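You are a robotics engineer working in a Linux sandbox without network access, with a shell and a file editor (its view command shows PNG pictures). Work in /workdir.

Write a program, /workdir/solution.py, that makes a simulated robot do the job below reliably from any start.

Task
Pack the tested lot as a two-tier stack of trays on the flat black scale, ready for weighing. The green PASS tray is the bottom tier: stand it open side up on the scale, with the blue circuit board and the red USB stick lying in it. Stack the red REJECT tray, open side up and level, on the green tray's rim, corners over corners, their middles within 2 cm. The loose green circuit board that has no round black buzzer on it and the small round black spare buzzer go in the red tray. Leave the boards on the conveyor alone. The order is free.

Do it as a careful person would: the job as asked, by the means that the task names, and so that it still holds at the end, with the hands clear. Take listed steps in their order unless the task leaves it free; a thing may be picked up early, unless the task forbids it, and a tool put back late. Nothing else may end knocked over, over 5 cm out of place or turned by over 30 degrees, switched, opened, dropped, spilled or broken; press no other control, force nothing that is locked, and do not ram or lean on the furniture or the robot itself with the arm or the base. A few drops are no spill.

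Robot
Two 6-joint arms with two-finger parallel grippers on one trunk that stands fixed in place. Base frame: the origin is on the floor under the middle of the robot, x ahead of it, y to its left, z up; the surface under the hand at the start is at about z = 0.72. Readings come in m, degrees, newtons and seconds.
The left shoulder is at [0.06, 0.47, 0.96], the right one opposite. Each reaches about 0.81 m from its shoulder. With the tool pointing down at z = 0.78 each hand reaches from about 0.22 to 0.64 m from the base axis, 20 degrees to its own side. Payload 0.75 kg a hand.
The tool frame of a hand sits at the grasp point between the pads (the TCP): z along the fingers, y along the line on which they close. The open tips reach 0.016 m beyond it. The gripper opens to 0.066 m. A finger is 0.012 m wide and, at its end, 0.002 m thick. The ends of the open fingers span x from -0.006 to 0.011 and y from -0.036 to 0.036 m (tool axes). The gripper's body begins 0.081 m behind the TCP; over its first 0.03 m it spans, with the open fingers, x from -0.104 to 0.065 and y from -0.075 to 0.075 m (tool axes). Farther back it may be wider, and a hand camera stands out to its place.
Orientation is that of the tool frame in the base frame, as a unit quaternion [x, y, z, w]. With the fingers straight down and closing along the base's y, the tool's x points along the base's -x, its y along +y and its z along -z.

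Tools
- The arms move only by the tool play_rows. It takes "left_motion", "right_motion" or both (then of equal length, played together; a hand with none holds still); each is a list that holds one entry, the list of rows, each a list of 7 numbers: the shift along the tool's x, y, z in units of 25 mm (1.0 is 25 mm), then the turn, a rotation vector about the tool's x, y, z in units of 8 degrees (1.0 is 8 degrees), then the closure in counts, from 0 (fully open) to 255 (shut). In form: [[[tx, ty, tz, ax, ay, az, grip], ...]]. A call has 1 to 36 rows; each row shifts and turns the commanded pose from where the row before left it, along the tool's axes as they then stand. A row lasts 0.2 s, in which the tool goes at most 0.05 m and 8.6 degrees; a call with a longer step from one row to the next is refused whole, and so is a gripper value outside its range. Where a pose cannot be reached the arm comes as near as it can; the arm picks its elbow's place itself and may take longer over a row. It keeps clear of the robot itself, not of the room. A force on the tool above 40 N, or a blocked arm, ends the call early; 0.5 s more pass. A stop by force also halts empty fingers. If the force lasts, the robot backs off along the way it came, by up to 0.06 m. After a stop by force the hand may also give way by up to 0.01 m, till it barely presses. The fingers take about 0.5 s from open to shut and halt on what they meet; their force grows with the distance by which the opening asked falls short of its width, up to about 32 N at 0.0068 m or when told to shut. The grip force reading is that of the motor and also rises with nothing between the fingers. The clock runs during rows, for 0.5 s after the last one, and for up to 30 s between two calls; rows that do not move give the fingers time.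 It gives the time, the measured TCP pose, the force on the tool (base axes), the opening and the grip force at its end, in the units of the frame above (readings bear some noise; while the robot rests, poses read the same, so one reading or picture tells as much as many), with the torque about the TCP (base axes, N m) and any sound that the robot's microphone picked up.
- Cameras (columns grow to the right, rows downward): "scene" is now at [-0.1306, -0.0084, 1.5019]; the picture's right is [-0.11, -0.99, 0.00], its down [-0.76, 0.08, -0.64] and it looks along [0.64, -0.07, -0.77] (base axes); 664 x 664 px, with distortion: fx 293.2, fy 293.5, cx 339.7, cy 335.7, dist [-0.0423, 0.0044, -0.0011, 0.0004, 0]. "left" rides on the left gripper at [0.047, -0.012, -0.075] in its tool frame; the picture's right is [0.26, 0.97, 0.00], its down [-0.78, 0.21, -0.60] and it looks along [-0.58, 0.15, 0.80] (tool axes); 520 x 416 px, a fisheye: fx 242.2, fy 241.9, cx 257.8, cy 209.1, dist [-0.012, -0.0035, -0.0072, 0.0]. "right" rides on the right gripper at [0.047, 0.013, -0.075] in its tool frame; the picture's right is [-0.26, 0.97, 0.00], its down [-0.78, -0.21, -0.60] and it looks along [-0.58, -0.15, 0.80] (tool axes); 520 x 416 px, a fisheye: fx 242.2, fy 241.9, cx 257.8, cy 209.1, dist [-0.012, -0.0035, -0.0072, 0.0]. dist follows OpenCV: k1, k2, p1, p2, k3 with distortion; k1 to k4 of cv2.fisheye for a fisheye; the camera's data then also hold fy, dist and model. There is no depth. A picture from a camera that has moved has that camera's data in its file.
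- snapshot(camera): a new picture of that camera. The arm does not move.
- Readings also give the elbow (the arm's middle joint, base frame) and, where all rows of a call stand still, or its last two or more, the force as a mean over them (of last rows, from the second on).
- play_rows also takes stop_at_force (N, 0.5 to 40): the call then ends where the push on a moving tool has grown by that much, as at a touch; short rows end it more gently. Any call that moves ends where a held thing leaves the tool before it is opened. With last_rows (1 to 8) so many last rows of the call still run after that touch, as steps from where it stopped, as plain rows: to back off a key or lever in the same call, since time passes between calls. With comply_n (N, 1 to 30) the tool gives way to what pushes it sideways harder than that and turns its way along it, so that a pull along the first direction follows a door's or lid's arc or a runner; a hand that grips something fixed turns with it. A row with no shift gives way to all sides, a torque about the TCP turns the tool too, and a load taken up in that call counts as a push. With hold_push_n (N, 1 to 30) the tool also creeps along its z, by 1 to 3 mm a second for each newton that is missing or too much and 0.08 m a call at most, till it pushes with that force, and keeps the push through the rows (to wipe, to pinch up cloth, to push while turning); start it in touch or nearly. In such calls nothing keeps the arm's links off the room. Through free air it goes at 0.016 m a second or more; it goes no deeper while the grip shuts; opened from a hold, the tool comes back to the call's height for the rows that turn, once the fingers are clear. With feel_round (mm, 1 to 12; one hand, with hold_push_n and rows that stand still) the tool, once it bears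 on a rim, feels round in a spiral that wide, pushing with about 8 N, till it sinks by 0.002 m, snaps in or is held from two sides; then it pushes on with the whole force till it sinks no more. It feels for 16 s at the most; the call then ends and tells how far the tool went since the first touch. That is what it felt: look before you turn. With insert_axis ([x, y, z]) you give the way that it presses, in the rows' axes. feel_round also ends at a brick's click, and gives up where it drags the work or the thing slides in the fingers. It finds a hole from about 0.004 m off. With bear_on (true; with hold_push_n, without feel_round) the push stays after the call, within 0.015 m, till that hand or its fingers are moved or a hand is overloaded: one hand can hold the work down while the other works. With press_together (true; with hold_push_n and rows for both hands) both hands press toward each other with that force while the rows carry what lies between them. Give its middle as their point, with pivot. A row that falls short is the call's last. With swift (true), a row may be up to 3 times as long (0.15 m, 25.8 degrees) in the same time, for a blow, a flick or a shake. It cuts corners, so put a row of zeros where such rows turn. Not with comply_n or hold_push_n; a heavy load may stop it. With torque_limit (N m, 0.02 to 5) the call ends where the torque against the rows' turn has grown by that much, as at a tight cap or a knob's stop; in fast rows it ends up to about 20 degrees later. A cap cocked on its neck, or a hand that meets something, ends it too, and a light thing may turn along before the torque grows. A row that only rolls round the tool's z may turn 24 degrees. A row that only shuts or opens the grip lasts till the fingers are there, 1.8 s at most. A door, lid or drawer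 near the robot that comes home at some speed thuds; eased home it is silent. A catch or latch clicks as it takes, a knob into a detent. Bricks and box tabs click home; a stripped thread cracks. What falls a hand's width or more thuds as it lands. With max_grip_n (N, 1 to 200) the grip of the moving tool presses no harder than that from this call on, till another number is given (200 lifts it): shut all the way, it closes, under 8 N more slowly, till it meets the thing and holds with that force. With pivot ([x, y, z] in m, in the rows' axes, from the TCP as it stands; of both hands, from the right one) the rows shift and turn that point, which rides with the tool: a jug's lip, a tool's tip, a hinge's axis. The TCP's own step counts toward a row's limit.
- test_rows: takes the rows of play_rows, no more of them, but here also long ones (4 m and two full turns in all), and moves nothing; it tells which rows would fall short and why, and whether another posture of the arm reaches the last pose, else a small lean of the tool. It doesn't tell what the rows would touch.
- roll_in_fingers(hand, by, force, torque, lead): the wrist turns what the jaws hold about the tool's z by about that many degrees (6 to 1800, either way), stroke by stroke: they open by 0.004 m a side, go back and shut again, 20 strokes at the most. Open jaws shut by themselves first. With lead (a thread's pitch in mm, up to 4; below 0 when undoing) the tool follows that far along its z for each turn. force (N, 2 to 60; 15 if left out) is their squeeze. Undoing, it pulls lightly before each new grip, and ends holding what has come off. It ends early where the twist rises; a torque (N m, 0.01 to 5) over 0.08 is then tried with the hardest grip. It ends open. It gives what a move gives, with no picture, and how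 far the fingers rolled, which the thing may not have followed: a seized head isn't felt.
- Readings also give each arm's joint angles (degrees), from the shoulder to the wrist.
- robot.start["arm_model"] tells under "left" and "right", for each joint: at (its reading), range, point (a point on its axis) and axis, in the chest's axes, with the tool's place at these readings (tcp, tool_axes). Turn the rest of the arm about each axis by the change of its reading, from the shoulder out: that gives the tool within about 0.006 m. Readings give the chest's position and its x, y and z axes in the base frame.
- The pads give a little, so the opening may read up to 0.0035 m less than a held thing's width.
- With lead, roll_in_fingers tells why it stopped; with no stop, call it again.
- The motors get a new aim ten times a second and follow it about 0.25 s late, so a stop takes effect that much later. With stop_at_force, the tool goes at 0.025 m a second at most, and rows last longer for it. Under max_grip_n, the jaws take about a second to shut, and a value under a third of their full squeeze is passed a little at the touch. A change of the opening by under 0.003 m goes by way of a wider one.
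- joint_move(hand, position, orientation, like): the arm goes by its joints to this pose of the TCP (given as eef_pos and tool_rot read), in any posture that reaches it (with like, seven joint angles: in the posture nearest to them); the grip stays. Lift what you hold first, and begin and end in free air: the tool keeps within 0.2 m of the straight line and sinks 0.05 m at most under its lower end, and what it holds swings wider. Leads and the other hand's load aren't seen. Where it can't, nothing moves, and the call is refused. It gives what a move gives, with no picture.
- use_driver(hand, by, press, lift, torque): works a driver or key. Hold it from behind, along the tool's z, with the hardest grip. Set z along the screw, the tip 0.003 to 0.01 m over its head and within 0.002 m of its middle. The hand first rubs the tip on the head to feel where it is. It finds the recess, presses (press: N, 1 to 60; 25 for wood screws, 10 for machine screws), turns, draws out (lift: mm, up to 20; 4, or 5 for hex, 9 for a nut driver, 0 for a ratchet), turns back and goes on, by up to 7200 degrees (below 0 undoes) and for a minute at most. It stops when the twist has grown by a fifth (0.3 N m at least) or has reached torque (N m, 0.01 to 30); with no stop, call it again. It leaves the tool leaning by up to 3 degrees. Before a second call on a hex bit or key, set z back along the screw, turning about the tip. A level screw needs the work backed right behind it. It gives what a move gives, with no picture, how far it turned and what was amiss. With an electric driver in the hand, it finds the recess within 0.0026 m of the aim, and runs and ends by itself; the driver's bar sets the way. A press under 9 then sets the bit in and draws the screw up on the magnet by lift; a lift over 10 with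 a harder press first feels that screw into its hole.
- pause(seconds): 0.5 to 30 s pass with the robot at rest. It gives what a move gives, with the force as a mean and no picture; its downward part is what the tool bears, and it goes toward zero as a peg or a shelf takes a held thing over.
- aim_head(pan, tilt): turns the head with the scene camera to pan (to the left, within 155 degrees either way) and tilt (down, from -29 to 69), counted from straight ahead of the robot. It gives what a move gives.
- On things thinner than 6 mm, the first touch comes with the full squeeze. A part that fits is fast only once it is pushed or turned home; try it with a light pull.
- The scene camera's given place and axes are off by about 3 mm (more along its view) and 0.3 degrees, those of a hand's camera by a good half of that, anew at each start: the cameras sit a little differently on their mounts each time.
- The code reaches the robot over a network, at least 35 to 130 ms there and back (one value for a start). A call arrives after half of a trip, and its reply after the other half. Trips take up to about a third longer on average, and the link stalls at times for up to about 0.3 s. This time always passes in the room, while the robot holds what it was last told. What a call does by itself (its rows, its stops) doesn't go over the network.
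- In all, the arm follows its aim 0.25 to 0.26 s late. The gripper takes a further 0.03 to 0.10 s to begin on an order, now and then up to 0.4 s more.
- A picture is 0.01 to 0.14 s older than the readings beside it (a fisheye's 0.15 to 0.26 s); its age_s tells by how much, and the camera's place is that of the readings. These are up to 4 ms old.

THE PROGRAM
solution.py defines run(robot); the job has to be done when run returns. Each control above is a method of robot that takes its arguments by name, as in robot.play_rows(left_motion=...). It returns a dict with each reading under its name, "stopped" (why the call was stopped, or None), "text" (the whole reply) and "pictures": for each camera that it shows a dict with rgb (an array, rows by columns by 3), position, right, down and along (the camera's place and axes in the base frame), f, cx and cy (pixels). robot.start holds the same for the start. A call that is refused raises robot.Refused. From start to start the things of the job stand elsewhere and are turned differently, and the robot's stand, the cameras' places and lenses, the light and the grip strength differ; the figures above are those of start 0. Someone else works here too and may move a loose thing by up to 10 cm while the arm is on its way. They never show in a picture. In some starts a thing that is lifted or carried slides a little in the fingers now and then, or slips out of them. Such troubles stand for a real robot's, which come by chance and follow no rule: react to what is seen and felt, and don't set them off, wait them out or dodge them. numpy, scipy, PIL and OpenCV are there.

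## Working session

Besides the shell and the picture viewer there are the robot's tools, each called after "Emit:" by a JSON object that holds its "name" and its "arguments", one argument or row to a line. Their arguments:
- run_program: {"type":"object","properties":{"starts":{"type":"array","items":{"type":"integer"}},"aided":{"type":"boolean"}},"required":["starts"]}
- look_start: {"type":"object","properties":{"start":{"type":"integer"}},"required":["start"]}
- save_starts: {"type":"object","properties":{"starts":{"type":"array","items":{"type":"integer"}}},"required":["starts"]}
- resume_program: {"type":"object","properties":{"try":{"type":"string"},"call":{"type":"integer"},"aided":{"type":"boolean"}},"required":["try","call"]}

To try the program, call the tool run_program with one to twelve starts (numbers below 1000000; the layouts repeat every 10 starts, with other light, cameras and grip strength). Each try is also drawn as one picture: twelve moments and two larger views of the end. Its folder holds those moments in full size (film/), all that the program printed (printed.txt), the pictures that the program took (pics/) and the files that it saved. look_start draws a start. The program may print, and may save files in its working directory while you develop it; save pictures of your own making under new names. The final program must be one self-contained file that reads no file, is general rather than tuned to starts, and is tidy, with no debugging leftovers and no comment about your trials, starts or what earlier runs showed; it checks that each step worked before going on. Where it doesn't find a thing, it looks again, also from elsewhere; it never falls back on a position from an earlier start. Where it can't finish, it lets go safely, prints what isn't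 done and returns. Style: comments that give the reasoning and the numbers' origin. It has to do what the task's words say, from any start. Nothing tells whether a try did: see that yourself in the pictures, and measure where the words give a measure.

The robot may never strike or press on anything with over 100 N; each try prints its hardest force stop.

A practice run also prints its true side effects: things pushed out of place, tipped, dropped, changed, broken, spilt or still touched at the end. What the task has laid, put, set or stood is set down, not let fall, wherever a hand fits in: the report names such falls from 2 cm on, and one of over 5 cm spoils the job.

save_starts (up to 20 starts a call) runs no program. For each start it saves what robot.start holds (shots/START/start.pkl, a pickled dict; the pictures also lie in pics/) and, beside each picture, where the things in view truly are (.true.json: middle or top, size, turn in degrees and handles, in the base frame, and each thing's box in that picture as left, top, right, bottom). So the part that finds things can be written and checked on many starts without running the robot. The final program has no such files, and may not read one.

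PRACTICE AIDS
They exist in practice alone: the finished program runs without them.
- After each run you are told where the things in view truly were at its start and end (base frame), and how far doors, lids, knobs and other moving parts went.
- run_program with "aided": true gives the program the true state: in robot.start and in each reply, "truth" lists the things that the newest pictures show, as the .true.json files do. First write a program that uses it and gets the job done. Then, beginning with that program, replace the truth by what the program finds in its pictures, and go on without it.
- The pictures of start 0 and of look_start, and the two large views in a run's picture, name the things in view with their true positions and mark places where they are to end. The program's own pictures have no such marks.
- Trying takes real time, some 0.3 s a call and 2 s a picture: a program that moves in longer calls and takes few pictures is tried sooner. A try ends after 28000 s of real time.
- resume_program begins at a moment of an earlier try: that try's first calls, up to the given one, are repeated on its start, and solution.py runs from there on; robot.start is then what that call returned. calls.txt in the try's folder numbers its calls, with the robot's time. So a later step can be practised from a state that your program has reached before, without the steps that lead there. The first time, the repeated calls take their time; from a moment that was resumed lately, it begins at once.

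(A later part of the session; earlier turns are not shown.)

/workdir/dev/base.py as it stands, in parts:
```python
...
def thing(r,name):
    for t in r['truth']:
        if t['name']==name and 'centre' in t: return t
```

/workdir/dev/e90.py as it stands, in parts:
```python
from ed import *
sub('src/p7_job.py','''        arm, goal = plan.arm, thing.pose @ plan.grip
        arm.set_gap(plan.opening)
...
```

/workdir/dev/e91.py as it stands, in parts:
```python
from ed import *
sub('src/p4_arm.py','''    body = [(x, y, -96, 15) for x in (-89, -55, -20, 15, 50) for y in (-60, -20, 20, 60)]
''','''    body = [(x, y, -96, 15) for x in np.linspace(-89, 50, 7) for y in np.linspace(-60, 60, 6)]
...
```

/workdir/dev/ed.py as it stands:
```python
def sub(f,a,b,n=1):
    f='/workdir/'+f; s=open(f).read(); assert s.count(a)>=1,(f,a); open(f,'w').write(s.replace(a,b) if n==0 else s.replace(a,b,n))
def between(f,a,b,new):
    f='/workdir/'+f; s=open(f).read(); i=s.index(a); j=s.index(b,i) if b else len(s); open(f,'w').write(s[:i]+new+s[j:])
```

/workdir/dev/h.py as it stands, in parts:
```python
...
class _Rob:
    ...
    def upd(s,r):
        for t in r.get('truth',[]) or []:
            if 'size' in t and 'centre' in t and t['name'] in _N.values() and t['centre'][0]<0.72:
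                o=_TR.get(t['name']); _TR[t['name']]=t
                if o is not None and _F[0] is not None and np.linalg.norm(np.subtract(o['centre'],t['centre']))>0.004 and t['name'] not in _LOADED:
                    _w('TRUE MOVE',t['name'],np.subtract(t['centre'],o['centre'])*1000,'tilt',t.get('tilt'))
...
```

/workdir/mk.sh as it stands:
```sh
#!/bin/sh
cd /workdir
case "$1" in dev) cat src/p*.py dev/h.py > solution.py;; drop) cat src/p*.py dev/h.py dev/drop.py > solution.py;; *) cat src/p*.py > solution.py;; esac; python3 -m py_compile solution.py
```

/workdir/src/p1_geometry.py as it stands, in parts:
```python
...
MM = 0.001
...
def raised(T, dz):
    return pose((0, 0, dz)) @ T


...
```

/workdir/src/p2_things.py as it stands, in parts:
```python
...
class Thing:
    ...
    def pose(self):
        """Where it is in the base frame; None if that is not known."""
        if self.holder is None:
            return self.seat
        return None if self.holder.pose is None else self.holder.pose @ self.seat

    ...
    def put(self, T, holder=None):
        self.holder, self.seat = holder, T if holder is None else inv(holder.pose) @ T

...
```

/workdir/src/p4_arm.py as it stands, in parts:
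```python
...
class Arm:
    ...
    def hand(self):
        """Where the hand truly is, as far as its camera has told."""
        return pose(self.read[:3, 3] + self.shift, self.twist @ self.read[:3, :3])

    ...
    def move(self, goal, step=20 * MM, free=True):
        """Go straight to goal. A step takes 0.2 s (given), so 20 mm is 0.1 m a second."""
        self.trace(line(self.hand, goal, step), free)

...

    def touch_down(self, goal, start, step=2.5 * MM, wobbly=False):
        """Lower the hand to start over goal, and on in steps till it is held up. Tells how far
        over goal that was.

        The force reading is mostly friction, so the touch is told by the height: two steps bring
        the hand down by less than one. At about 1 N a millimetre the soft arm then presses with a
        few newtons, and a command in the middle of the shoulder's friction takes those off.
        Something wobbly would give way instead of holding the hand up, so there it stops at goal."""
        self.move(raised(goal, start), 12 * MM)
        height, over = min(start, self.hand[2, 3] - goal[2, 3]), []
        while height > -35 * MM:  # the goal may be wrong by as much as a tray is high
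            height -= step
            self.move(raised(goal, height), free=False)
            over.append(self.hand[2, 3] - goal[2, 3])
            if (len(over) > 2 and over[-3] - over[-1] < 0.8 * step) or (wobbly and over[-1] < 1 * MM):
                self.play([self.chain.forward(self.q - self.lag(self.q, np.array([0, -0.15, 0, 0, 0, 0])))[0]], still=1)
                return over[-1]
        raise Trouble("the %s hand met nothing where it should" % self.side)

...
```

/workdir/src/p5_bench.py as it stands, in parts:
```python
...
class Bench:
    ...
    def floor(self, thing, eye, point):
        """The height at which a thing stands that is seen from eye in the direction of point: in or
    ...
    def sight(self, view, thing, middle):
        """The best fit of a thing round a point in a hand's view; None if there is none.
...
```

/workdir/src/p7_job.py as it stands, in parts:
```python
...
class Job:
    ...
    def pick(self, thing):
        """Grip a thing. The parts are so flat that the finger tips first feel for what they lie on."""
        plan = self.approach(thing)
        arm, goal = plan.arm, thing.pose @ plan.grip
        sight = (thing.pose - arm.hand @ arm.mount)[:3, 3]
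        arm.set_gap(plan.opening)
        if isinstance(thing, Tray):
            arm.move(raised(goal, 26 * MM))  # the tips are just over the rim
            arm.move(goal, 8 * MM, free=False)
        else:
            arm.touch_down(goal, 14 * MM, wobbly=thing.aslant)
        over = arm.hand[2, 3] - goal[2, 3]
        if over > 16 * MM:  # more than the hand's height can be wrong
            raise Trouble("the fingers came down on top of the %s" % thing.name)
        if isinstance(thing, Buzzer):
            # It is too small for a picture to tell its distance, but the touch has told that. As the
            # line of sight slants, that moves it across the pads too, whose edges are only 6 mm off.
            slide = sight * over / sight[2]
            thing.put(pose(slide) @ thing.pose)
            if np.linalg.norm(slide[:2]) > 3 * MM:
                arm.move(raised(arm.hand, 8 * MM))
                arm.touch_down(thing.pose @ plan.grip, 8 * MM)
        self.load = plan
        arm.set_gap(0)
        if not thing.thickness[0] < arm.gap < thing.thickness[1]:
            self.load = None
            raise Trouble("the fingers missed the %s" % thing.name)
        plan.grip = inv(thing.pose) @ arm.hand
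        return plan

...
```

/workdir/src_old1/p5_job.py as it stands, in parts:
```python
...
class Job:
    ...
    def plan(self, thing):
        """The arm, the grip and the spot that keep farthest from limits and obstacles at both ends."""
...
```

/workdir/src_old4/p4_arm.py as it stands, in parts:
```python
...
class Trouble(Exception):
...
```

Emit:
{"name": "run_program", "arguments": {
  "starts": [114,104,124,119,110,118,113,115],
  "aided": true
}}

```text
start 114: the program ran to its end; ended at 440 s after 220 calls; force stops 0; side effects: none; picture: runs/029_start114/film.png
truly, at the start (base frame, m): pass tray middle [0.38, 0.154, 0.737], turned -90.0 degrees; kitchen scale pan top [0.428, -0.046, 0.738], turned -90.0 degrees; circuit board middle [0.495, 0.171, 0.727], turned 0.0 degrees; pass tray top [0.38, 0.154, 0.723], turned -90.0 degrees; usb stick middle [0.571, -0.342, 0.724], turned 155.0 degrees; reject tray middle [0.36, -0.314, 0.737], turned -90.0 degrees; circuit board without a buzzer middle [0.414, 0.321, 0.726], turned 144.0 degrees; reject tray top [0.36, -0.314, 0.723], turned -90.0 degrees; kitchen scale middle [0.41, -0.046, 0.729], turned -90.0 degrees; kitchen scale tare button middle [0.324, -0.101, 0.739], slid to -0.0 (shut 0.0, open 0.002); black stop button middle [0.6, 0.33, 0.779], slid to -0.0 (shut 0.0, open 0.005); number five board carrier middle [0.63, 0.004, 0.733], turned 0.0 degrees; green start button middle [0.6, 0.39, 0.779], slid to -0.0 (shut 0.0, open 0.005); red emergency stop middle [0.695, 0.335, 0.799], slid to 0.0 (shut 0.0, open 0.008); station selector middle [0.6, 0.455, 0.784], turned to 60.0 degrees (shut 0.0, open 120.0); left second amplifier lead middle [0.791, 0.133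, 0.846]
truly, at the end (base frame, m): pass tray middle [0.417, -0.049, 0.755], turned -91.0 degrees; kitchen scale pan top [0.428, -0.046, 0.738], turned -90.0 degrees; pass tray top [0.417, -0.049, 0.741], turned -91.0 degrees; reject tray middle [0.418, -0.048, 0.79], turned 89.0 degrees; circuit board without a buzzer middle [0.421, -0.067, 0.783], turned -1.0 degrees; reject tray top [0.418, -0.048, 0.776], turned 89.0 degrees; spare buzzer middle [0.411, -0.006, 0.782], turned 0.0 degrees; station selector middle [0.6, 0.455, 0.784], turned to 60.0 degrees (shut 0.0, open 120.0); kitchen scale tare button middle [0.324, -0.101, 0.739], slid to -0.0 (shut 0.0, open 0.002); green start button middle [0.6, 0.39, 0.779], slid to -0.0 (shut 0.0, open 0.005); speed dial middle [0.6, 0.525, 0.784], turned to 60.0 degrees (shut 0.0, open 120.0); black stop button middle [0.6, 0.33, 0.779], slid to -0.0 (shut 0.0, open 0.005); direction switch middle [0.6, 0.595, 0.784], turned to 90.0 degrees (shut 0.0, open 90.0); kitchen scale middle [0.41, -0.046, 0.729], turned -90.0 degrees
truly, parts that move: kitchen scale tare button slides from 0 (shut) to 2 (open) mm: -0 at the start, -0 to -0 on the way, -0 at the end; black stop button slides from 0 (shut) to 5 (open) mm: -0 at the start, -0 to -0 on the way, -0 at the end; green start button slides from 0 (shut) to 5 (open) mm: -0 at the start, -0 to -0 on the way, -0 at the end; red emergency stop slides from 0 (shut) to 8 (open) mm: 0 at the start, 0 to 0 on the way, 0 at the end; station selector turns from 0 (shut) to 120 (open) degrees: 60 at the start, 60 to 60 on the way, 60 at the end; speed dial turns from 0 (shut) to 120 (open) degrees: 60 at the start, 60 to 60 on the way, 60 at the end; direction switch turns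 from 0 (shut) to 90 (open) degrees: 90 at the start, 90 to 90 on the way, 90 at the end; right near clamp jaw slides from 0 (shut) to 60 (open) mm: 0.3 at the start, 0.3 to 0.3 on the way, 0.3 at the end

start 104: the program ran to its end; ended at 489 s after 246 calls; force stops 0; side effects: none; picture: runs/029_start104/film.png
truly, at the start (base frame, m): pass tray middle [0.38, 0.154, 0.737], turned -90.0 degrees; kitchen scale pan top [0.428, -0.046, 0.738], turned -90.0 degrees; circuit board middle [0.495, 0.171, 0.727], turned 0.0 degrees; pass tray top [0.38, 0.154, 0.723], turned -90.0 degrees; usb stick middle [0.571, -0.342, 0.724], turned 155.0 degrees; reject tray middle [0.36, -0.314, 0.737], turned -90.0 degrees; circuit board without a buzzer middle [0.414, 0.321, 0.726], turned 144.0 degrees; reject tray top [0.36, -0.314, 0.723], turned -90.0 degrees; spare buzzer middle [0.55, -0.109, 0.725], turned -87.0 degrees; kitchen scale tare button middle [0.324, -0.101, 0.739], slid to -0.0 (shut 0.0, open 0.002); kitchen scale middle [0.41, -0.046, 0.729], turned -90.0 degrees; number five board carrier middle [0.63, 0.004, 0.733], turned 0.0 degrees; black stop button middle [0.6, 0.33, 0.779], slid to -0.0 (shut 0.0, open 0.005); right switch lead middle [0.774, -0.233, 0.853]; right cylinder cable middle [0.782, -0.191, 0.851]
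truly, at the end (base frame, m): pass tray middle [0.425, -0.047, 0.755], turned -90.0 degrees; kitchen scale pan top [0.428, -0.046, 0.738], turned -90.0 degrees; pass tray top [0.425, -0.047, 0.741], turned -90.0 degrees; reject tray middle [0.427, -0.046, 0.79], turned -90.0 degrees; circuit board without a buzzer middle [0.428, -0.026, 0.783], turned -1.0 degrees; reject tray top [0.427, -0.046, 0.776], turned -90.0 degrees; spare buzzer middle [0.445, -0.086, 0.782], turned -148.0 degrees; station selector middle [0.6, 0.455, 0.784], turned to 60.0 degrees (shut 0.0, open 120.0); kitchen scale tare button middle [0.324, -0.101, 0.739], slid to -0.0 (shut 0.0, open 0.002); green start button middle [0.6, 0.39, 0.779], slid to -0.0 (shut 0.0, open 0.005); speed dial middle [0.6, 0.525, 0.784], turned to 60.0 degrees (shut 0.0, open 120.0); black stop button middle [0.6, 0.33, 0.779], slid to -0.0 (shut 0.0, open 0.005); direction switch middle [0.6, 0.595, 0.784], turned to 90.0 degrees (shut 0.0, open 90.0); kitchen scale middle [0.41, -0.046, 0.729], turned -90.0 degrees; red emergency stop middle [0.695, 0.335, 0.799], slid to 0.0 (shut 0.0, open 0.008)
truly, parts that move: kitchen scale tare button slides from 0 (shut) to 2 (open) mm: -0 at the start, -0 to -0 on the way, -0 at the end; black stop button slides from 0 (shut) to 5 (open) mm: -0 at the start, -0 to -0 on the way, -0 at the end; station selector turns from 0 (shut) to 120 (open) degrees: 60 at the start, 60 to 60 on the way, 60 at the end; green start button slides from 0 (shut) to 5 (open) mm: -0 at the start, -0 to -0 on the way, -0 at the end; speed dial turns from 0 (shut) to 120 (open) degrees: 60 at the start, 60 to 60 on the way, 60 at the end; direction switch turns from 0 (shut) to 90 (open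) degrees: 90 at the start, 90 to 90 on the way, 90 at the end; red emergency stop slides from 0 (shut) to 8 (open) mm: 0 at the start, 0 to 0 on the way, 0 at the end; main switch turns from 0 (shut) to 90 (open) degrees: 90 at the start, 90 to 90 on the way, 90 at the end
Trying again, as a move was stopped in row 9 (left hand): the held thing left the tool; the commanded pose is now the measured one.

start 124: the program ran to its end; ended at 428 s after 220 calls; force stops 0; side effects: none; picture: runs/029_start124/film.png
truly, at the start (base frame, m): pass tray middle [0.38, 0.154, 0.737], turned -90.0 degrees; kitchen scale pan top [0.428, -0.046, 0.738], turned -90.0 degrees; circuit board middle [0.495, 0.171, 0.727], turned 0.0 degrees; pass tray top [0.38, 0.154, 0.723], turned -90.0 degrees; usb stick middle [0.571, -0.342, 0.724], turned 155.0 degrees; reject tray middle [0.36, -0.314, 0.737], turned -90.0 degrees; circuit board without a buzzer middle [0.414, 0.321, 0.726], turned 144.0 degrees; reject tray top [0.36, -0.314, 0.723], turned -90.0 degrees; spare buzzer middle [0.55, -0.109, 0.725], turned -87.0 degrees; kitchen scale tare button middle [0.324, -0.101, 0.739], slid to -0.0 (shut 0.0, open 0.002); kitchen scale middle [0.41, -0.046, 0.729], turned -90.0 degrees; black stop button middle [0.6, 0.33, 0.779], slid to -0.0 (shut 0.0, open 0.005); number five board carrier middle [0.63, 0.004, 0.733], turned 0.0 degrees; green start button middle [0.6, 0.39, 0.779], slid to -0.0 (shut 0.0, open 0.005); red emergency stop middle [0.695, 0.335, 0.799], slid to 0.0 (shut 0.0, open 0.008); left second amplifier lead middle [0.791, 0.133, 0.846]
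truly, at the end (base frame, m): pass tray middle [0.423, -0.048, 0.755], turned -90.0 degrees; kitchen scale pan top [0.428, -0.046, 0.738], turned -90.0 degrees; pass tray top [0.423, -0.048, 0.741], turned -90.0 degrees; reject tray middle [0.424, -0.047, 0.79], turned 90.0 degrees; circuit board without a buzzer middle [0.422, -0.06, 0.783], turned -1.0 degrees; reject tray top [0.424, -0.047, 0.776], turned 90.0 degrees; spare buzzer middle [0.416, -0.002, 0.782], turned 31.0 degrees; station selector middle [0.6, 0.455, 0.784], turned to 60.0 degrees (shut 0.0, open 120.0); kitchen scale tare button middle [0.324, -0.101, 0.739], slid to -0.0 (shut 0.0, open 0.002); green start button middle [0.6, 0.39, 0.779], slid to -0.0 (shut 0.0, open 0.005); speed dial middle [0.6, 0.525, 0.784], turned to 60.0 degrees (shut 0.0, open 120.0); black stop button middle [0.6, 0.33, 0.779], slid to -0.0 (shut 0.0, open 0.005); direction switch middle [0.6, 0.595, 0.784], turned to 90.0 degrees (shut 0.0, open 90.0); kitchen scale middle [0.41, -0.046, 0.729], turned -90.0 degrees
truly, parts that move: kitchen scale tare button slides from 0 (shut) to 2 (open) mm: -0 at the start, -0 to -0 on the way, -0 at the end; black stop button slides from 0 (shut) to 5 (open) mm: -0 at the start, -0 to -0 on the way, -0 at the end; green start button slides from 0 (shut) to 5 (open) mm: -0 at the start, -0 to -0 on the way, -0 at the end; red emergency stop slides from 0 (shut) to 8 (open) mm: 0 at the start, 0 to 0 on the way, 0 at the end; station selector turns from 0 (shut) to 120 (open) degrees: 60 at the start, 60 to 60 on the way, 60 at the end; speed dial turns from 0 (shut) to 120 (open) degrees: 60 at the start, 60 to 60 on the way, 60 at the end; direction switch turns from 0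 (shut) to 90 (open) degrees: 90 at the start, 90 to 90 on the way, 90 at the end

start 119: the program ran to its end; ended at 419 s after 216 calls; force stops 0; side effects: none; picture: runs/029_start119/film.png
truly, at the start (base frame, m): pass tray middle [0.347, 0.221, 0.737], turned -107.0 degrees; kitchen scale pan top [0.395, 0.0, 0.738], turned -90.0 degrees; circuit board middle [0.597, 0.196, 0.727], turned -129.0 degrees; pass tray top [0.347, 0.221, 0.723], turned -107.0 degrees; usb stick middle [0.568, -0.347, 0.724], turned 168.0 degrees; reject tray middle [0.36, -0.296, 0.737], turned -90.0 degrees; circuit board without a buzzer middle [0.477, 0.331, 0.726], turned 7.0 degrees; reject tray top [0.36, -0.296, 0.723], turned -90.0 degrees; spare buzzer middle [0.401, -0.111, 0.725], turned 0.0 degrees; kitchen scale tare button middle [0.291, -0.055, 0.739], slid to -0.0 (shut 0.0, open 0.002); kitchen scale middle [0.377, 0.0, 0.729], turned -90.0 degrees; black stop button middle [0.6, 0.33, 0.779], slid to -0.0 (shut 0.0, open 0.005); number five board carrier middle [0.597, 0.05, 0.733], turned 0.0 degrees; green start button middle [0.6, 0.39, 0.779], slid to -0.0 (shut 0.0, open 0.005); right switch lead middle [0.774, -0.233, 0.853]; right cylinder cable middle [0.782, -0.191, 0.851]
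truly, at the end (base frame, m): pass tray middle [0.389, -0.003, 0.755], turned -91.0 degrees; kitchen scale pan top [0.395, 0.0, 0.738], turned -90.0 degrees; pass tray top [0.389, -0.003, 0.741], turned -91.0 degrees; reject tray middle [0.389, -0.003, 0.79], turned -91.0 degrees; circuit board without a buzzer middle [0.389, 0.02, 0.783], turned -1.0 degrees; reject tray top [0.389, -0.003, 0.776], turned -91.0 degrees; spare buzzer middle [0.399, -0.04, 0.782], turned -3.0 degrees; station selector middle [0.6, 0.455, 0.784], turned to 60.0 degrees (shut 0.0, open 120.0); green start button middle [0.6, 0.39, 0.779], slid to -0.0 (shut 0.0, open 0.005); speed dial middle [0.6, 0.525, 0.784], turned to 60.0 degrees (shut 0.0, open 120.0); black stop button middle [0.6, 0.33, 0.779], slid to -0.0 (shut 0.0, open 0.005); direction switch middle [0.6, 0.595, 0.784], turned to 90.0 degrees (shut 0.0, open 90.0); kitchen scale tare button middle [0.291, -0.055, 0.739], slid to -0.0 (shut 0.0, open 0.002); red emergency stop middle [0.695, 0.335, 0.799], slid to 0.0 (shut 0.0, open 0.008)
truly, parts that move: kitchen scale tare button slides from 0 (shut) to 2 (open) mm: -0 at the start, -0 to -0 on the way, -0 at the end; black stop button slides from 0 (shut) to 5 (open) mm: -0 at the start, -0 to -0 on the way, -0 at the end; green start button slides from 0 (shut) to 5 (open) mm: -0 at the start, -0 to -0 on the way, -0 at the end; station selector turns from 0 (shut) to 120 (open) degrees: 60 at the start, 60 to 60 on the way, 60 at the end; speed dial turns from 0 (shut) to 120 (open) degrees: 60 at the start, 60 to 60 on the way, 60 at the end; direction switch turns from 0 (shut) to 90 (open) degrees: 90 at the start, 90 to 90 on the way, 90 at the end; main switch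 turns from 0 (shut) to 90 (open) degrees: 90 at the start, 90 to 90 on the way, 90 at the end; red emergency stop slides from 0 (shut) to 8 (open) mm: 0 at the start, 0 to 0 on the way, 0 at the end

start 110: the program ran to its end; ended at 456 s after 255 calls; force stops 0; side effects: none; picture: runs/029_start110/film.png
truly, at the start (base frame, m): pass tray middle [0.38, 0.102, 0.737], turned -90.0 degrees; kitchen scale pan top [0.428, -0.098, 0.738], turned -90.0 degrees; circuit board middle [0.546, 0.141, 0.727], turned -89.0 degrees; pass tray top [0.38, 0.102, 0.723], turned -90.0 degrees; usb stick middle [0.474, -0.226, 0.724], turned 5.0 degrees; reject tray middle [0.378, -0.402, 0.737], turned -90.0 degrees; circuit board without a buzzer middle [0.337, 0.368, 0.726], turned -82.0 degrees; reject tray top [0.378, -0.402, 0.723], turned -90.0 degrees; kitchen scale tare button middle [0.324, -0.153, 0.739], slid to -0.0 (shut 0.0, open 0.002); kitchen scale middle [0.41, -0.098, 0.729], turned -90.0 degrees; black stop button middle [0.6, 0.33, 0.779], slid to -0.0 (shut 0.0, open 0.005); number five board carrier middle [0.63, -0.048, 0.733], turned 0.0 degrees; right switch lead middle [0.774, -0.233, 0.853]; right cylinder cable middle [0.782, -0.191, 0.851]; green start button middle [0.6, 0.39, 0.779], slid to -0.0 (shut 0.0, open 0.005)
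truly, at the end (base frame, m): pass tray middle [0.42, -0.091, 0.755], turned -88.0 degrees; kitchen scale pan top [0.428, -0.098, 0.738], turned -90.0 degrees; pass tray top [0.42, -0.091, 0.741], turned -88.0 degrees; reject tray middle [0.421, -0.092, 0.79], turned 93.0 degrees; circuit board without a buzzer middle [0.425, -0.08, 0.783], turned 2.0 degrees; reject tray top [0.421, -0.092, 0.776], turned 93.0 degrees; spare buzzer middle [0.435, -0.136, 0.782], turned -35.0 degrees; kitchen scale tare button middle [0.324, -0.153, 0.739], slid to -0.0 (shut 0.0, open 0.002); station selector middle [0.6, 0.455, 0.784], turned to 60.0 degrees (shut 0.0, open 120.0); green start button middle [0.6, 0.39, 0.779], slid to -0.0 (shut 0.0, open 0.005); speed dial middle [0.6, 0.525, 0.784], turned to 60.0 degrees (shut 0.0, open 120.0); black stop button middle [0.6, 0.33, 0.779], slid to -0.0 (shut 0.0, open 0.005); direction switch middle [0.6, 0.595, 0.784], turned to 90.0 degrees (shut 0.0, open 90.0); kitchen scale middle [0.41, -0.098, 0.729], turned -90.0 degrees; red emergency stop middle [0.695, 0.335, 0.799], slid to 0.0 (shut 0.0, open 0.008)
truly, parts that move: kitchen scale tare button slides from 0 (shut) to 2 (open) mm: -0 at the start, -0 to -0 on the way, -0 at the end; black stop button slides from 0 (shut) to 5 (open) mm: -0 at the start, -0 to -0 on the way, -0 at the end; green start button slides from 0 (shut) to 5 (open) mm: -0 at the start, -0 to -0 on the way, -0 at the end; station selector turns from 0 (shut) to 120 (open) degrees: 60 at the start, 60 to 60 on the way, 60 at the end; speed dial turns from 0 (shut) to 120 (open) degrees: 60 at the start, 60 to 60 on the way, 60 at the end; direction switch turns from 0 (shut) to 90 (open) degrees: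 90 at the start, 90 to 90 on the way, 90 at the end; main switch turns from 0 (shut) to 90 (open) degrees: 90 at the start, 90 to 90 on the way, 90 at the end; red emergency stop slides from 0 (shut) to 8 (open) mm: 0 at the start, 0 to 0 on the way, 0 at the end

start 118: the program ran to its end; ended at 466 s after 235 calls; force stops 0; side effects: none; picture: runs/029_start118/film.png
truly, at the start (base frame, m): pass tray middle [0.298, 0.158, 0.737], turned 100.0 degrees; kitchen scale pan top [0.407, -0.05, 0.738], turned -90.0 degrees; circuit board middle [0.483, 0.155, 0.727], turned 113.0 degrees; pass tray top [0.298, 0.158, 0.723], turned 100.0 degrees; usb stick middle [0.465, -0.292, 0.724], turned -174.0 degrees; reject tray middle [0.299, -0.365, 0.737], turned -90.0 degrees; circuit board without a buzzer middle [0.455, 0.359, 0.726], turned -85.0 degrees; reject tray top [0.299, -0.365, 0.723], turned -90.0 degrees; spare buzzer middle [0.537, -0.135, 0.725], turned 171.0 degrees; kitchen scale tare button middle [0.303, -0.105, 0.739], slid to -0.0 (shut 0.0, open 0.002); kitchen scale middle [0.389, -0.05, 0.729], turned -90.0 degrees; black stop button middle [0.55, 0.28, 0.779], slid to -0.0 (shut 0.0, open 0.005); green start button middle [0.55, 0.34, 0.779], slid to -0.0 (shut 0.0, open 0.005); red emergency stop middle [0.645, 0.285, 0.799], slid to 0.0 (shut 0.0, open 0.008); number five board carrier middle [0.609, 0.0, 0.733], turned 0.0 degrees; station selector middle [0.55, 0.405, 0.784], turned to 60.0 degrees (shut 0.0, open 120.0)
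truly, at the end (base frame, m): pass tray middle [0.391, -0.053, 0.755], turned 88.0 degrees; kitchen scale pan top [0.407, -0.05, 0.738], turned -90.0 degrees; pass tray top [0.391, -0.053, 0.741], turned 88.0 degrees; reject tray middle [0.392, -0.053, 0.79], turned 89.0 degrees; circuit board without a buzzer middle [0.395, -0.035, 0.783], turned 178.0 degrees; reject tray top [0.392, -0.053, 0.776], turned 89.0 degrees; spare buzzer middle [0.38, -0.095, 0.782], turned -160.0 degrees; station selector middle [0.55, 0.405, 0.784], turned to 60.0 degrees (shut 0.0, open 120.0); speed dial middle [0.55, 0.475, 0.784], turned to 60.0 degrees (shut 0.0, open 120.0); direction switch middle [0.55, 0.545, 0.784], turned to 90.0 degrees (shut 0.0, open 90.0); green start button middle [0.55, 0.34, 0.779], slid to -0.0 (shut 0.0, open 0.005); black stop button middle [0.55, 0.28, 0.779], slid to -0.0 (shut 0.0, open 0.005); kitchen scale tare button middle [0.303, -0.105, 0.739], slid to -0.0 (shut 0.0, open 0.002); red emergency stop middle [0.645, 0.285, 0.799], slid to 0.0 (shut 0.0, open 0.008); kitchen scale middle [0.389, -0.05, 0.729], turned -90.0 degrees; blue spot switch middle [0.645, 0.615, 0.784], turned to 90.0 degrees (shut 0.0, open 90.0)
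truly, parts that move: kitchen scale tare button slides from 0 (shut) to 2 (open) mm: -0 at the start, -0 to -0 on the way, -0 at the end; black stop button slides from 0 (shut) to 5 (open) mm: -0 at the start, -0 to -0 on the way, -0 at the end; green start button slides from 0 (shut) to 5 (open) mm: -0 at the start, -0 to -0 on the way, -0 at the end; red emergency stop slides from 0 (shut) to 8 (open) mm: 0 at the start, 0 to 0 on the way, 0 at the end; station selector turns from 0 (shut) to 120 (open) degrees: 60 at the start, 60 to 60 on the way, 60 at the end; speed dial turns from 0 (shut) to 120 (open) degrees: 60 at the start, 60 to 60 on the way, 60 at the end; direction switch turns from 0 (shut) to 90 (open) degrees: 90 at the start, 90 to 90 on the way, 90 at the end; main switch turns from 0 (shut) to 90 (open) degrees: 90 at the start, 90 to 90 on the way, 90 at the end

start 113: the program ran to its end; ended at 396 s after 215 calls; force stops 0; side effects: none; picture: runs/029_start113/film.png
truly, at the start (base frame, m): pass tray middle [0.294, 0.219, 0.737], turned 76.0 degrees; kitchen scale pan top [0.378, 0.023, 0.738], turned -90.0 degrees; circuit board middle [0.45, 0.228, 0.727], turned 155.0 degrees; pass tray top [0.294, 0.219, 0.723], turned 76.0 degrees; usb stick middle [0.375, -0.301, 0.724], turned 65.0 degrees; reject tray middle [0.3, -0.158, 0.737], turned -90.0 degrees; circuit board without a buzzer middle [0.392, 0.421, 0.726], turned -134.0 degrees; reject tray top [0.3, -0.158, 0.723], turned -90.0 degrees; black stop button middle [0.55, 0.28, 0.779], slid to -0.0 (shut 0.0, open 0.005); green start button middle [0.55, 0.34, 0.779], slid to -0.0 (shut 0.0, open 0.005); station selector middle [0.55, 0.405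, 0.784], turned to 60.0 degrees (shut 0.0, open 120.0); red emergency stop middle [0.645, 0.285, 0.799], slid to 0.0 (shut 0.0, open 0.008); kitchen scale tare button middle [0.274, -0.032, 0.739], slid to -0.0 (shut 0.0, open 0.002); kitchen scale middle [0.36, 0.023, 0.729], turned -90.0 degrees; number five board carrier middle [0.58, 0.073, 0.733], turned 0.0 degrees; speed dial middle [0.55, 0.475, 0.784], turned to 60.0 degrees (shut 0.0, open 120.0)
truly, at the end (base frame, m): pass tray middle [0.373, 0.022, 0.755], turned 90.0 degrees; kitchen scale pan top [0.378, 0.023, 0.738], turned -90.0 degrees; pass tray top [0.373, 0.022, 0.741], turned 90.0 degrees; usb stick middle [0.38, -0.022, 0.746], turned 0.0 degrees; reject tray middle [0.374, 0.024, 0.79], turned -90.0 degrees; circuit board without a buzzer middle [0.375, 0.045, 0.783], turned 180.0 degrees; reject tray top [0.374, 0.024, 0.776], turned -90.0 degrees; spare buzzer middle [0.384, -0.016, 0.782], turned -14.0 degrees; station selector middle [0.55, 0.405, 0.784], turned to 60.0 degrees (shut 0.0, open 120.0); speed dial middle [0.55, 0.475, 0.784], turned to 60.0 degrees (shut 0.0, open 120.0); direction switch middle [0.55, 0.545, 0.784], turned to 90.0 degrees (shut 0.0, open 90.0); green start button middle [0.55, 0.34, 0.779], slid to -0.0 (shut 0.0, open 0.005); black stop button middle [0.55, 0.28, 0.779], slid to -0.0 (shut 0.0, open 0.005); kitchen scale tare button middle [0.274, -0.032, 0.739], slid to -0.0 (shut 0.0, open 0.002); red emergency stop middle [0.645, 0.285, 0.799], slid to 0.0 (shut 0.0, open 0.008); blue spot switch middle [0.645, 0.615, 0.784], turned to 90.0 degrees (shut 0.0, open 90.0)
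truly, parts that move: black stop button slides from 0 (shut) to 5 (open) mm: -0 at the start, -0 to -0 on the way, -0 at the end; green start button slides from 0 (shut) to 5 (open) mm: -0 at the start, -0 to -0 on the way, -0 at the end; station selector turns from 0 (shut) to 120 (open) degrees: 60 at the start, 60 to 60 on the way, 60 at the end; red emergency stop slides from 0 (shut) to 8 (open) mm: 0 at the start, 0 to 0 on the way, 0 at the end; kitchen scale tare button slides from 0 (shut) to 2 (open) mm: -0 at the start, -0 to -0 on the way, -0 at the end; speed dial turns from 0 (shut) to 120 (open) degrees: 60 at the start, 60 to 60 on the way, 60 at the end; direction switch turns from 0 (shut) to 90 (open) degrees: 90 at the start, 90 to 90 on the way, 90 at the end; main switch turns from 0 (shut) to 90 (open) degrees: 90 at the start, 90 to 90 on the way, 90 at the end

start 115: the program ran to its end; ended at 412 s after 227 calls; force stops 0; side effects: none; picture: runs/029_start115/film.png
truly, at the start (base frame, m): pass tray middle [0.304, 0.098, 0.737], turned -175.0 degrees; kitchen scale pan top [0.378, -0.09, 0.738], turned -90.0 degrees; circuit board middle [0.526, 0.157, 0.727], turned 91.0 degrees; pass tray top [0.304, 0.098, 0.723], turned -175.0 degrees; usb stick middle [0.496, -0.336, 0.724], turned -40.0 degrees; reject tray middle [0.331, -0.336, 0.737], turned -90.0 degrees; circuit board without a buzzer middle [0.305, 0.235, 0.726], turned -52.0 degrees; reject tray top [0.331, -0.336, 0.723], turned -90.0 degrees; spare buzzer middle [0.45, -0.24, 0.725], turned 177.0 degrees; kitchen scale middle [0.36, -0.09, 0.729], turned -90.0 degrees; kitchen scale tare button middle [0.274, -0.145, 0.739], slid to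 -0.0 (shut 0.0, open 0.002); number five board carrier middle [0.58, -0.04, 0.733], turned 0.0 degrees; black stop button middle [0.55, 0.33, 0.779], slid to -0.0 (shut 0.0, open 0.005); right switch lead middle [0.724, -0.233, 0.853]; green start button middle [0.55, 0.39, 0.779], slid to -0.0 (shut 0.0, open 0.005); left second amplifier lead middle [0.741, 0.133, 0.846]
truly, at the end (base frame, m): pass tray middle [0.376, -0.09, 0.755], turned 89.0 degrees; kitchen scale pan top [0.378, -0.09, 0.738], turned -90.0 degrees; pass tray top [0.376, -0.09, 0.741], turned 89.0 degrees; reject tray middle [0.38, -0.088, 0.79], turned -90.0 degrees; circuit board without a buzzer middle [0.379, -0.069, 0.783], turned -1.0 degrees; reject tray top [0.38, -0.088, 0.776], turned -90.0 degrees; spare buzzer middle [0.367, -0.127, 0.782], turned -154.0 degrees; kitchen scale tare button middle [0.274, -0.145, 0.739], slid to -0.0 (shut 0.0, open 0.002); station selector middle [0.55, 0.455, 0.784], turned to 60.0 degrees (shut 0.0, open 120.0); green start button middle [0.55, 0.39, 0.779], slid to -0.0 (shut 0.0, open 0.005); speed dial middle [0.55, 0.525, 0.784], turned to 60.0 degrees (shut 0.0, open 120.0); black stop button middle [0.55, 0.33, 0.779], slid to -0.0 (shut 0.0, open 0.005); direction switch middle [0.55, 0.595, 0.784], turned to 90.0 degrees (shut 0.0, open 90.0); kitchen scale middle [0.36, -0.09, 0.729], turned -90.0 degrees; main switch middle [0.55, 0.665, 0.784], turned to 90.0 degrees (shut 0.0, open 90.0); red emergency stop middle [0.645, 0.335, 0.799], slid to 0.0 (shut 0.0, open 0.008)
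truly, parts that move: kitchen scale tare button slides from 0 (shut) to 2 (open) mm: -0 at the start, -0 to -0 on the way, -0 at the end; black stop button slides from 0 (shut) to 5 (open) mm: -0 at the start, -0 to -0 on the way, -0 at the end; green start button slides from 0 (shut) to 5 (open) mm: -0 at the start, -0 to -0 on the way, -0 at the end; station selector turns from 0 (shut) to 120 (open) degrees: 60 at the start, 60 to 60 on the way, 60 at the end; speed dial turns from 0 (shut) to 120 (open) degrees: 60 at the start, 60 to 60 on the way, 60 at the end; direction switch turns from 0 (shut) to 90 (open) degrees: 90 at the start, 90 to 90 on the way, 90 at the end; main switch turns from 0 (shut) to 90 (open) degrees: 90 at the start, 90 to 90 on the way, 90 at the end; red emergency stop slides from 0 (shut) to 8 (open) mm: 0 at the start, 0 to 0 on the way, 0 at the end
```

```bash
cd /workdir && for f in runs/029*/log.txt; do echo "$(echo $f | sed 's/.*start//;s/\/.*//') $(grep END $f | cut -d'|' -f2- | sed 's/ tilt 0//g;s/  */ /g')"; grep -E "TRUE MOVE|TROUBLE|SOUND" $f | cut -c1-110; done; grep -h -E "PLAN green board|PLAN red|touch" runs/029_start114/log.txt runs/029_start124/log.txt | cut -c1-110 | grep -A2 "green board"
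```

```text
104  buzzer [ 40. 18. 4. -58.] | green tray [ 15. -1. 18. -90.] | USB stick [ 45. 13. 4. -90.] | blue board [-18. 1. 4. -0.] | red tray [-1. 2. 35. 0.] | green board [-20. 1. 4. -1.]
[196] TROUBLE a move was stopped in row 9 (left hand): the held thing left the tool; the commanded pose is now
110  buzzer [-44.7 -11.7 4. 52. ] | green tray [ 10. 7. 18. -88.] | USB stick [42.7 20.5 4. 89. ] | blue board [-20. 0.7 4. 0. ] | red tray [ 1. 1. 35. 1.] | green board [11.8 -4.6 4. -1. ]
[116] TRUE MOVE reject tray [93. 29.  0.] tilt 0
113  buzzer [40. 10. 4. 76.] | green tray [ 13. -1. 18. -90.] | USB stick [-44. -5. 4. -90.] | blue board [19. 2. 4. 0.] | red tray [ 2. -1. 35. 0.] | green board [-21. 1. 4. -0.]
114  buzzer [ 41.9 7.7 4. -89. ] | green tray [ 7. -3. 18. 89.] | USB stick [41.9 4.7 4. 89. ] | blue board [-19. 0.7 4. 0. ] | red tray [-1. 1. 35. 0.] | green board [-18.9 -3.3 4. 0. ]
[40] TRUE MOVE reject tray [7. 3. 0.] tilt 0
115  buzzer [ 39. -13. 4. -64.] | green tray [16. 0. 18. 89.] | USB stick [-45.2 9.2 4. -89. ] | blue board [16. 1.3 4. -1. ] | red tray [ 2.1 -4. 35. 1. ] | green board [-19. -1. 4. -1.]
[14] TRUE MOVE pass tray [68.  6.  0.] tilt 0
[189] TRUE MOVE reject tray [5. 2. 0.] tilt 0
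118  buzzer [-42.2 11.3 4. -69. ] | green tray [ 2. -3. 18. 88.] | USB stick [-44.8 -5.6 4. 88. ] | blue board [22. 1.8 4. 0. ] | red tray [ 0. -1. 35. 1.] | green board [18. -2.7 4. -1. ]
[13] TRUE MOVE pass tray [32. 54.  0.] tilt 0
119  buzzer [36.8 10.6 4. 88. ] | green tray [12. -3. 18. 89.] | USB stick [ 41.9 4.7 4. -89. ] | blue board [-23. 0.6 4. 1. ] | red tray [ 0. 0. 35. 0.] | green board [-23. -0.4 4. 0. ]
124  buzzer [ 45. 8. 4. -59.] | green tray [ 13. -2. 18. -90.] | USB stick [43. 4. 4. 89.] | blue board [-21. 0. 4. -1.] | red tray [-1. 1. 35. 0.] | green board [-13. 2. 4. -1.]
[77] TRUE MOVE usb stick [  4. -52.   0.] tilt 0
[182] PLAN green board left lean -21 [-16.7 -24.2  22.1] spot [19.2  0. ]
[199] touch left over 3.9 hand-goal [ 1.5 -1.5  4.2 -0.2 -0.3 -0.4] deficits [ 0.6  0.3 -0.2 -0.4  0.3  2.6  4
[213] touch left over -0.3 hand-goal [ 1.9 -1.7 -0.2 -0.6 -0.5 -0.1] deficits [-1.   1.4 -2.5  1.4 -1.5  1.7  
--
[184] PLAN green board left lean 21 [-14.8 -24.2  22.8] spot [14.2  0. ]
[200] touch left over 6.1 hand-goal [ 5.1 -4.8  7.5 -0.6 -0.7 -0.3] deficits [-0.7  0.8  1.6  1.8  3.1  5.3]
[213] touch left over 0.8 hand-goal [-0.8 -0.1  0.8 -0.1 -0.4  0. ] deficits [-0.6 -1.3 -2.4 -2.3 -0.3  1.9]
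```

```bash
cd /workdir && sed -n '/PLAN buzzer/,/LAID buzzer/p' runs/029_start115/log.txt | cut -c1-150;  sed -n '/PLAN buzzer/,/LAID buzzer/p' runs/029_start114/log.txt | cut -c1-150; for f in runs/02[2-9]*/log.txt; do awk -v f=$f '/PLAN /{p=$3" "$4" "$5" "$6" "$7} /STACKED/{s=1} /TRUE MOVE reject/{if(s)print f, p, $0}' $f; done | cut -c1-150
```

```text
[156] PLAN buzzer right lean 7 [-0.8  0.5 16.9] spot [-41.  12.]
[158] see right red tray True  0.94 1.00 [0.5 0.7] err [ 8.  -2.2 -0.  -0.3  0. ] shift [ 7.2 -0.6  2.2] [ 0.  -0.6 -3.1]
[161] see right buzzer True  0.39 1.00 [2.5 2.5] err [  7.6  -1.4  -2.6 -87.    0. ]
[163]   refit buzzer 1.00 24 [ 0.1  0.2  0.5 -0.2 -0.3  0. ] err [  7.6  -1.2  -2.1 -87.    0.3]
[171] touch right over 5.1 hand-goal [-0.  -0.8  5.   0.   0.2 -0. ] deficits [-0.5 -1.4 -0.8  1.   1.6  4.1]
[172] picked buzzer gap 11.8
[174]   refit buzzer 0.86 6 [-0.8 -0.7 -0.9  0.  -0.   0. ] err [  5.8  -3.2   0.3 -86.5   0.4]
[174]   refit red tray 1.00 45 [-0.2 -1.  -0.1 -0.5 -0.3 -0.1] err [ 7.8 -3.2 -0.1 -0.4  0.6]
[184] touch right over 2.1 hand-goal [ 0.9  1.2  2.1  0.1 -0.4 -0.3] deficits [0.6 0.3 0.1 0.1 0.1 2.4 5.1]
[189] TRUE MOVE reject tray [5. 2. 0.] tilt 0
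[189] see right red tray True  0.96 1.00 [0.6 0.6] err [ 2.8 -5.2 -0.  -1.4  0. ] shift [ 2.9 -4.2  2.1] [ 0.1 -0.6 -4.4]
[189] see right buzzer True  0.84 1.00 [2.6 2.4] err [  2.   -5.5  -3.9 -87.4   0. ]
[189] LAID buzzer red tray seat [-39.7  12.9   3.   30.    0. ] true [ 39. -13.   4. -64.] tilt 0
[6] PLAN buzzer right lean 14 [-2.5 -1.5 17.5] spot [-41. -12.]
[9] see right red tray True  0.92 1.00 [0.6 0.6] err [ 4.6  2.8  0.  -0.5  0. ] shift [1.4 6.8 2.5] [ 4.4  0.8 -5.8]
[12] see right buzzer True  0.33 1.00 [2.3 2.8] err [ 9.   7.3 -2.2 87.   0. ]
[14]   refit buzzer 1.00 24 [-2.1  2.3  0.6 -0.4 -0.1 -0. ] err [ 6.9  9.6 -1.6 87.   0.4]
[23] touch right over 1.9 hand-goal [-0.1  1.5  1.7  0.1 -0.3  0. ] deficits [-1.6 -0.2 -0.1  0.7  0.1  2.   4.5]
[24] picked buzzer gap 11.5
[26]   refit buzzer 1.00 6 [-1.6 -0.8 -1.   0.   0.  -0. ] err [ 9.   6.2  4.6 89.8  0.4]
[26]   refit red tray 1.00 34 [ 4.1  4.7  5.6  0.6 -0.8  1. ] err [8.7 7.5 5.6 0.5 1. ]
[34] touch right over 5.8 hand-goal [ 1.5  0.8  6.  -0.2 -0.  -0. ] deficits [-1.4 -0.1  0.8  2.8  5.2]
[40] TRUE MOVE reject tray [7. 3. 0.] tilt 0
[40] see right red tray True  0.95 1.00 [0.6 0.7] err [1.7 4.5 0.  0.5 0. ] shift [-4.4  8.1  1.4] [ 4.7  0.7 -4.9]
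[40] see right buzzer True  0.86 1.00 [2.6 2.3] err [ 2.1  3.5 -3.3 89.5  0. ]
[40] LAID buzzer red tray seat [-43.1  -8.1   3.    0.    0. ] true [ 42.   8.   4. -89.] tilt 0
runs/025_start94/log.txt buzzer right lean 21 [-0. [197] TRUE MOVE reject tray [  2. -12.   0.] tilt 0
runs/027_start111/log.txt buzzer right lean 7 [-0.5 [194] TRUE MOVE reject tray [1. 6. 0.] tilt 0
runs/027_start114/log.txt buzzer right lean 35 [-0. [201] TRUE MOVE reject tray [ -2. -14.   0.] tilt 0
runs/027_start94/log.txt buzzer right lean 28 [-0. [205] TRUE MOVE reject tray [  4. -23.   0.] tilt 0
runs/029_start115/log.txt buzzer right lean 7 [-0.8 [189] TRUE MOVE reject tray [5. 2. 0.] tilt 0
```

```bash
cd /workdir && tail -1 runs/021_start86/calls.txt && printf 'def run(robot):\n    robot.pause(seconds=0.5)\n' > solution.py
```

```text
262 556.5 s snapshot
```

Emit:
{"name": "resume_program", "arguments": {
  "try": "021_start86",
  "call": 261,
  "aided": true
}}

```text
start 86: the program ran to its end; ended at 555 s after 1 calls; force stops 0; side effects: buzzer tipped; picture: runs/030_start86/film.png
truly, at the start (base frame, m): pass tray middle [0.383, 0.231, 0.737], turned 100.0 degrees; kitchen scale pan top [0.428, 0.041, 0.738], turned -90.0 degrees; circuit board middle [0.546, 0.221, 0.727], turned 145.0 degrees; pass tray top [0.383, 0.231, 0.723], turned 100.0 degrees; usb stick middle [0.52, -0.351, 0.724], turned -8.0 degrees; reject tray middle [0.377, -0.272, 0.737], turned -90.0 degrees; circuit board without a buzzer middle [0.473, 0.396, 0.726], turned -7.0 degrees; reject tray top [0.377, -0.272, 0.723], turned -90.0 degrees; spare buzzer middle [0.526, -0.144, 0.725], turned 100.0 degrees; kitchen scale tare button middle [0.324, -0.014, 0.739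], slid to -0.0 (shut 0.0, open 0.002); kitchen scale middle [0.41, 0.041, 0.729], turned -90.0 degrees; black stop button middle [0.6, 0.33, 0.779], slid to -0.0 (shut 0.0, open 0.005); number five board carrier middle [0.63, 0.091, 0.733], turned 0.0 degrees; green start button middle [0.6, 0.39, 0.779], slid to -0.0 (shut 0.0, open 0.005)
truly, at the end (base frame, m): pass tray middle [0.422, 0.036, 0.755], turned 91.0 degrees; kitchen scale pan top [0.428, 0.041, 0.738], turned -90.0 degrees; circuit board middle [0.423, 0.056, 0.749], turned 1.0 degrees; pass tray top [0.422, 0.036, 0.741], turned 91.0 degrees; usb stick middle [0.429, -0.009, 0.746], turned 1.0 degrees; reject tray middle [0.424, 0.037, 0.79], turned 91.0 degrees; circuit board without a buzzer middle [0.425, 0.023, 0.783], turned 1.0 degrees; reject tray top [0.424, 0.037, 0.776], turned 91.0 degrees; spare buzzer middle [0.451, 0.094, 0.782], turned 23.0 degrees; station selector middle [0.6, 0.455, 0.784], turned to 60.0 degrees (shut 0.0, open 120.0); green start button middle [0.6, 0.39, 0.779], slid to -0.0 (shut 0.0, open 0.005); speed dial middle [0.6, 0.525, 0.784], turned to 60.0 degrees (shut 0.0, open 120.0); black stop button middle [0.6, 0.33, 0.779], slid to -0.0 (shut 0.0, open 0.005); direction switch middle [0.6, 0.595, 0.784], turned to 90.0 degrees (shut 0.0, open 90.0); kitchen scale tare button middle [0.324, -0.014, 0.739], slid to -0.0 (shut 0.0, open 0.002); red emergency stop middle [0.695, 0.335, 0.799], slid to 0.0 (shut 0.0, open 0.008)
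truly, parts that move: kitchen scale tare button slides from 0 (shut) to 2 (open) mm: -0 at the start, -0 to -0 on the way, -0 at the end; black stop button slides from 0 (shut) to 5 (open) mm: -0 at the start, -0 to -0 on the way, -0 at the end; green start button slides from 0 (shut) to 5 (open) mm: -0 at the start, -0 to -0 on the way, -0 at the end; station selector turns from 0 (shut) to 120 (open) degrees: 60 at the start, 60 to 60 on the way, 60 at the end; speed dial turns from 0 (shut) to 120 (open) degrees: 60 at the start, 60 to 60 on the way, 60 at the end; direction switch turns from 0 (shut) to 90 (open) degrees: 90 at the start, 90 to 90 on the way, 90 at the end; main switch turns from 0 (shut) to 90 (open) degrees: 90 at the start, 90 to 90 on the way, 90 at the end; red emergency stop slides from 0 (shut) to 8 (open) mm: 0 at the start, 0 to 0 on the way, 0 at the end
```

```bash
cd /workdir && cat > dev/e92.py <<'EOF'
from ed import *
between('src/p7_job.py','''        else:
            arm.touch_down(goal, 14 * MM, wobbly''','''        self.load = plan
''','''        else:
            arm.touch_down(goal, 14 * MM, beyond=not thing.aslant)  # what leans would give way unfelt
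        over = arm.hand[2, 3] - goal[2, 3]
        if over > 16 * MM:  # more than the hand's height can be wrong
            raise Trouble("the fingers came down on top of the %s" % thing.name)
        if isinstance(thing, Buzzer):
            # It is too small for a picture to tell its distance, but the touch has told that; along a
            # slanting line of sight that also moves it across the narrow pads. The tips then stay
            # 3 mm up, or they would drag the red tray along as they open on its floor.
            thing.put(pose(sight * over / sight[2]) @ thing.pose)
            arm.move(raised(arm.hand, 11 * MM))
            arm.touch_down(raised(thing.pose @ plan.grip, 3 * MM), 7.5 * MM, beyond=False)
''')
sub('src/p4_arm.py','step=2.5 * MM, wobbly=False):','step=2.5 * MM, beyond=True):')
sub('src/p4_arm.py','''        """Lower the hand to start over goal, and on in steps till it is held up. Tells how far
        over goal that was.
''','''        """Lower the hand to start over goal, and on in steps till it is held up, or is at goal
        and may not go beyond. Tells how far over goal it ends.
''')
sub('src/p4_arm.py','''takes those off.
        Something wobbly would give way instead of holding the hand up, so there it stops at goal."""''','''takes those off."""''')
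sub('src/p4_arm.py','(wobbly and over[-1] < 1 * MM)','(not beyond and over[-1] < 1 * MM)')
EOF
cd dev && python3 e92.py && cd .. && ./mk.sh dev && grep -n -A19 "def touch_down" src/p4_arm.py && sed -i 's/>0.004 and t\[/>0.0025 and t[/' dev/h.py && ./mk.sh dev
```

```text
265:    def touch_down(self, goal, start, step=2.5 * MM, beyond=True):
266-        """Lower the hand to start over goal, and on in steps till it is held up, or is at goal
267-        and may not go beyond. Tells how far over goal it ends.
268-
269-        The force reading is mostly friction, so the touch is told by the height: two steps bring
270-        the hand down by less than one. At about 1 N a millimetre the soft arm then presses with a
271-        few newtons, and a command in the middle of the shoulder's friction takes those off."""
272-        self.move(raised(goal, start), 12 * MM)
273-        height, over = min(start, self.hand[2, 3] - goal[2, 3]), []
274-        while height > -35 * MM:  # the goal may be wrong by as much as a tray is high
275-            height -= step
276-            self.move(raised(goal, height), free=False)
277-            over.append(self.hand[2, 3] - goal[2, 3])
278-            if (len(over) > 2 and over[-3] - over[-1] < 0.8 * step) or (not beyond and over[-1] < 1 * MM):
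279-                self.play([self.chain.forward(self.q - self.lag(self.q, np.array([0, -0.15, 0, 0, 0, 0])))[0]], still=1)
280-                return over[-1]
281-        raise Trouble("the %s hand met nothing where it should" % self.side)
282-
283-    def set_gap(self, gap):
284-        """Open or shut the fingers; 0 is the full grip."""
```

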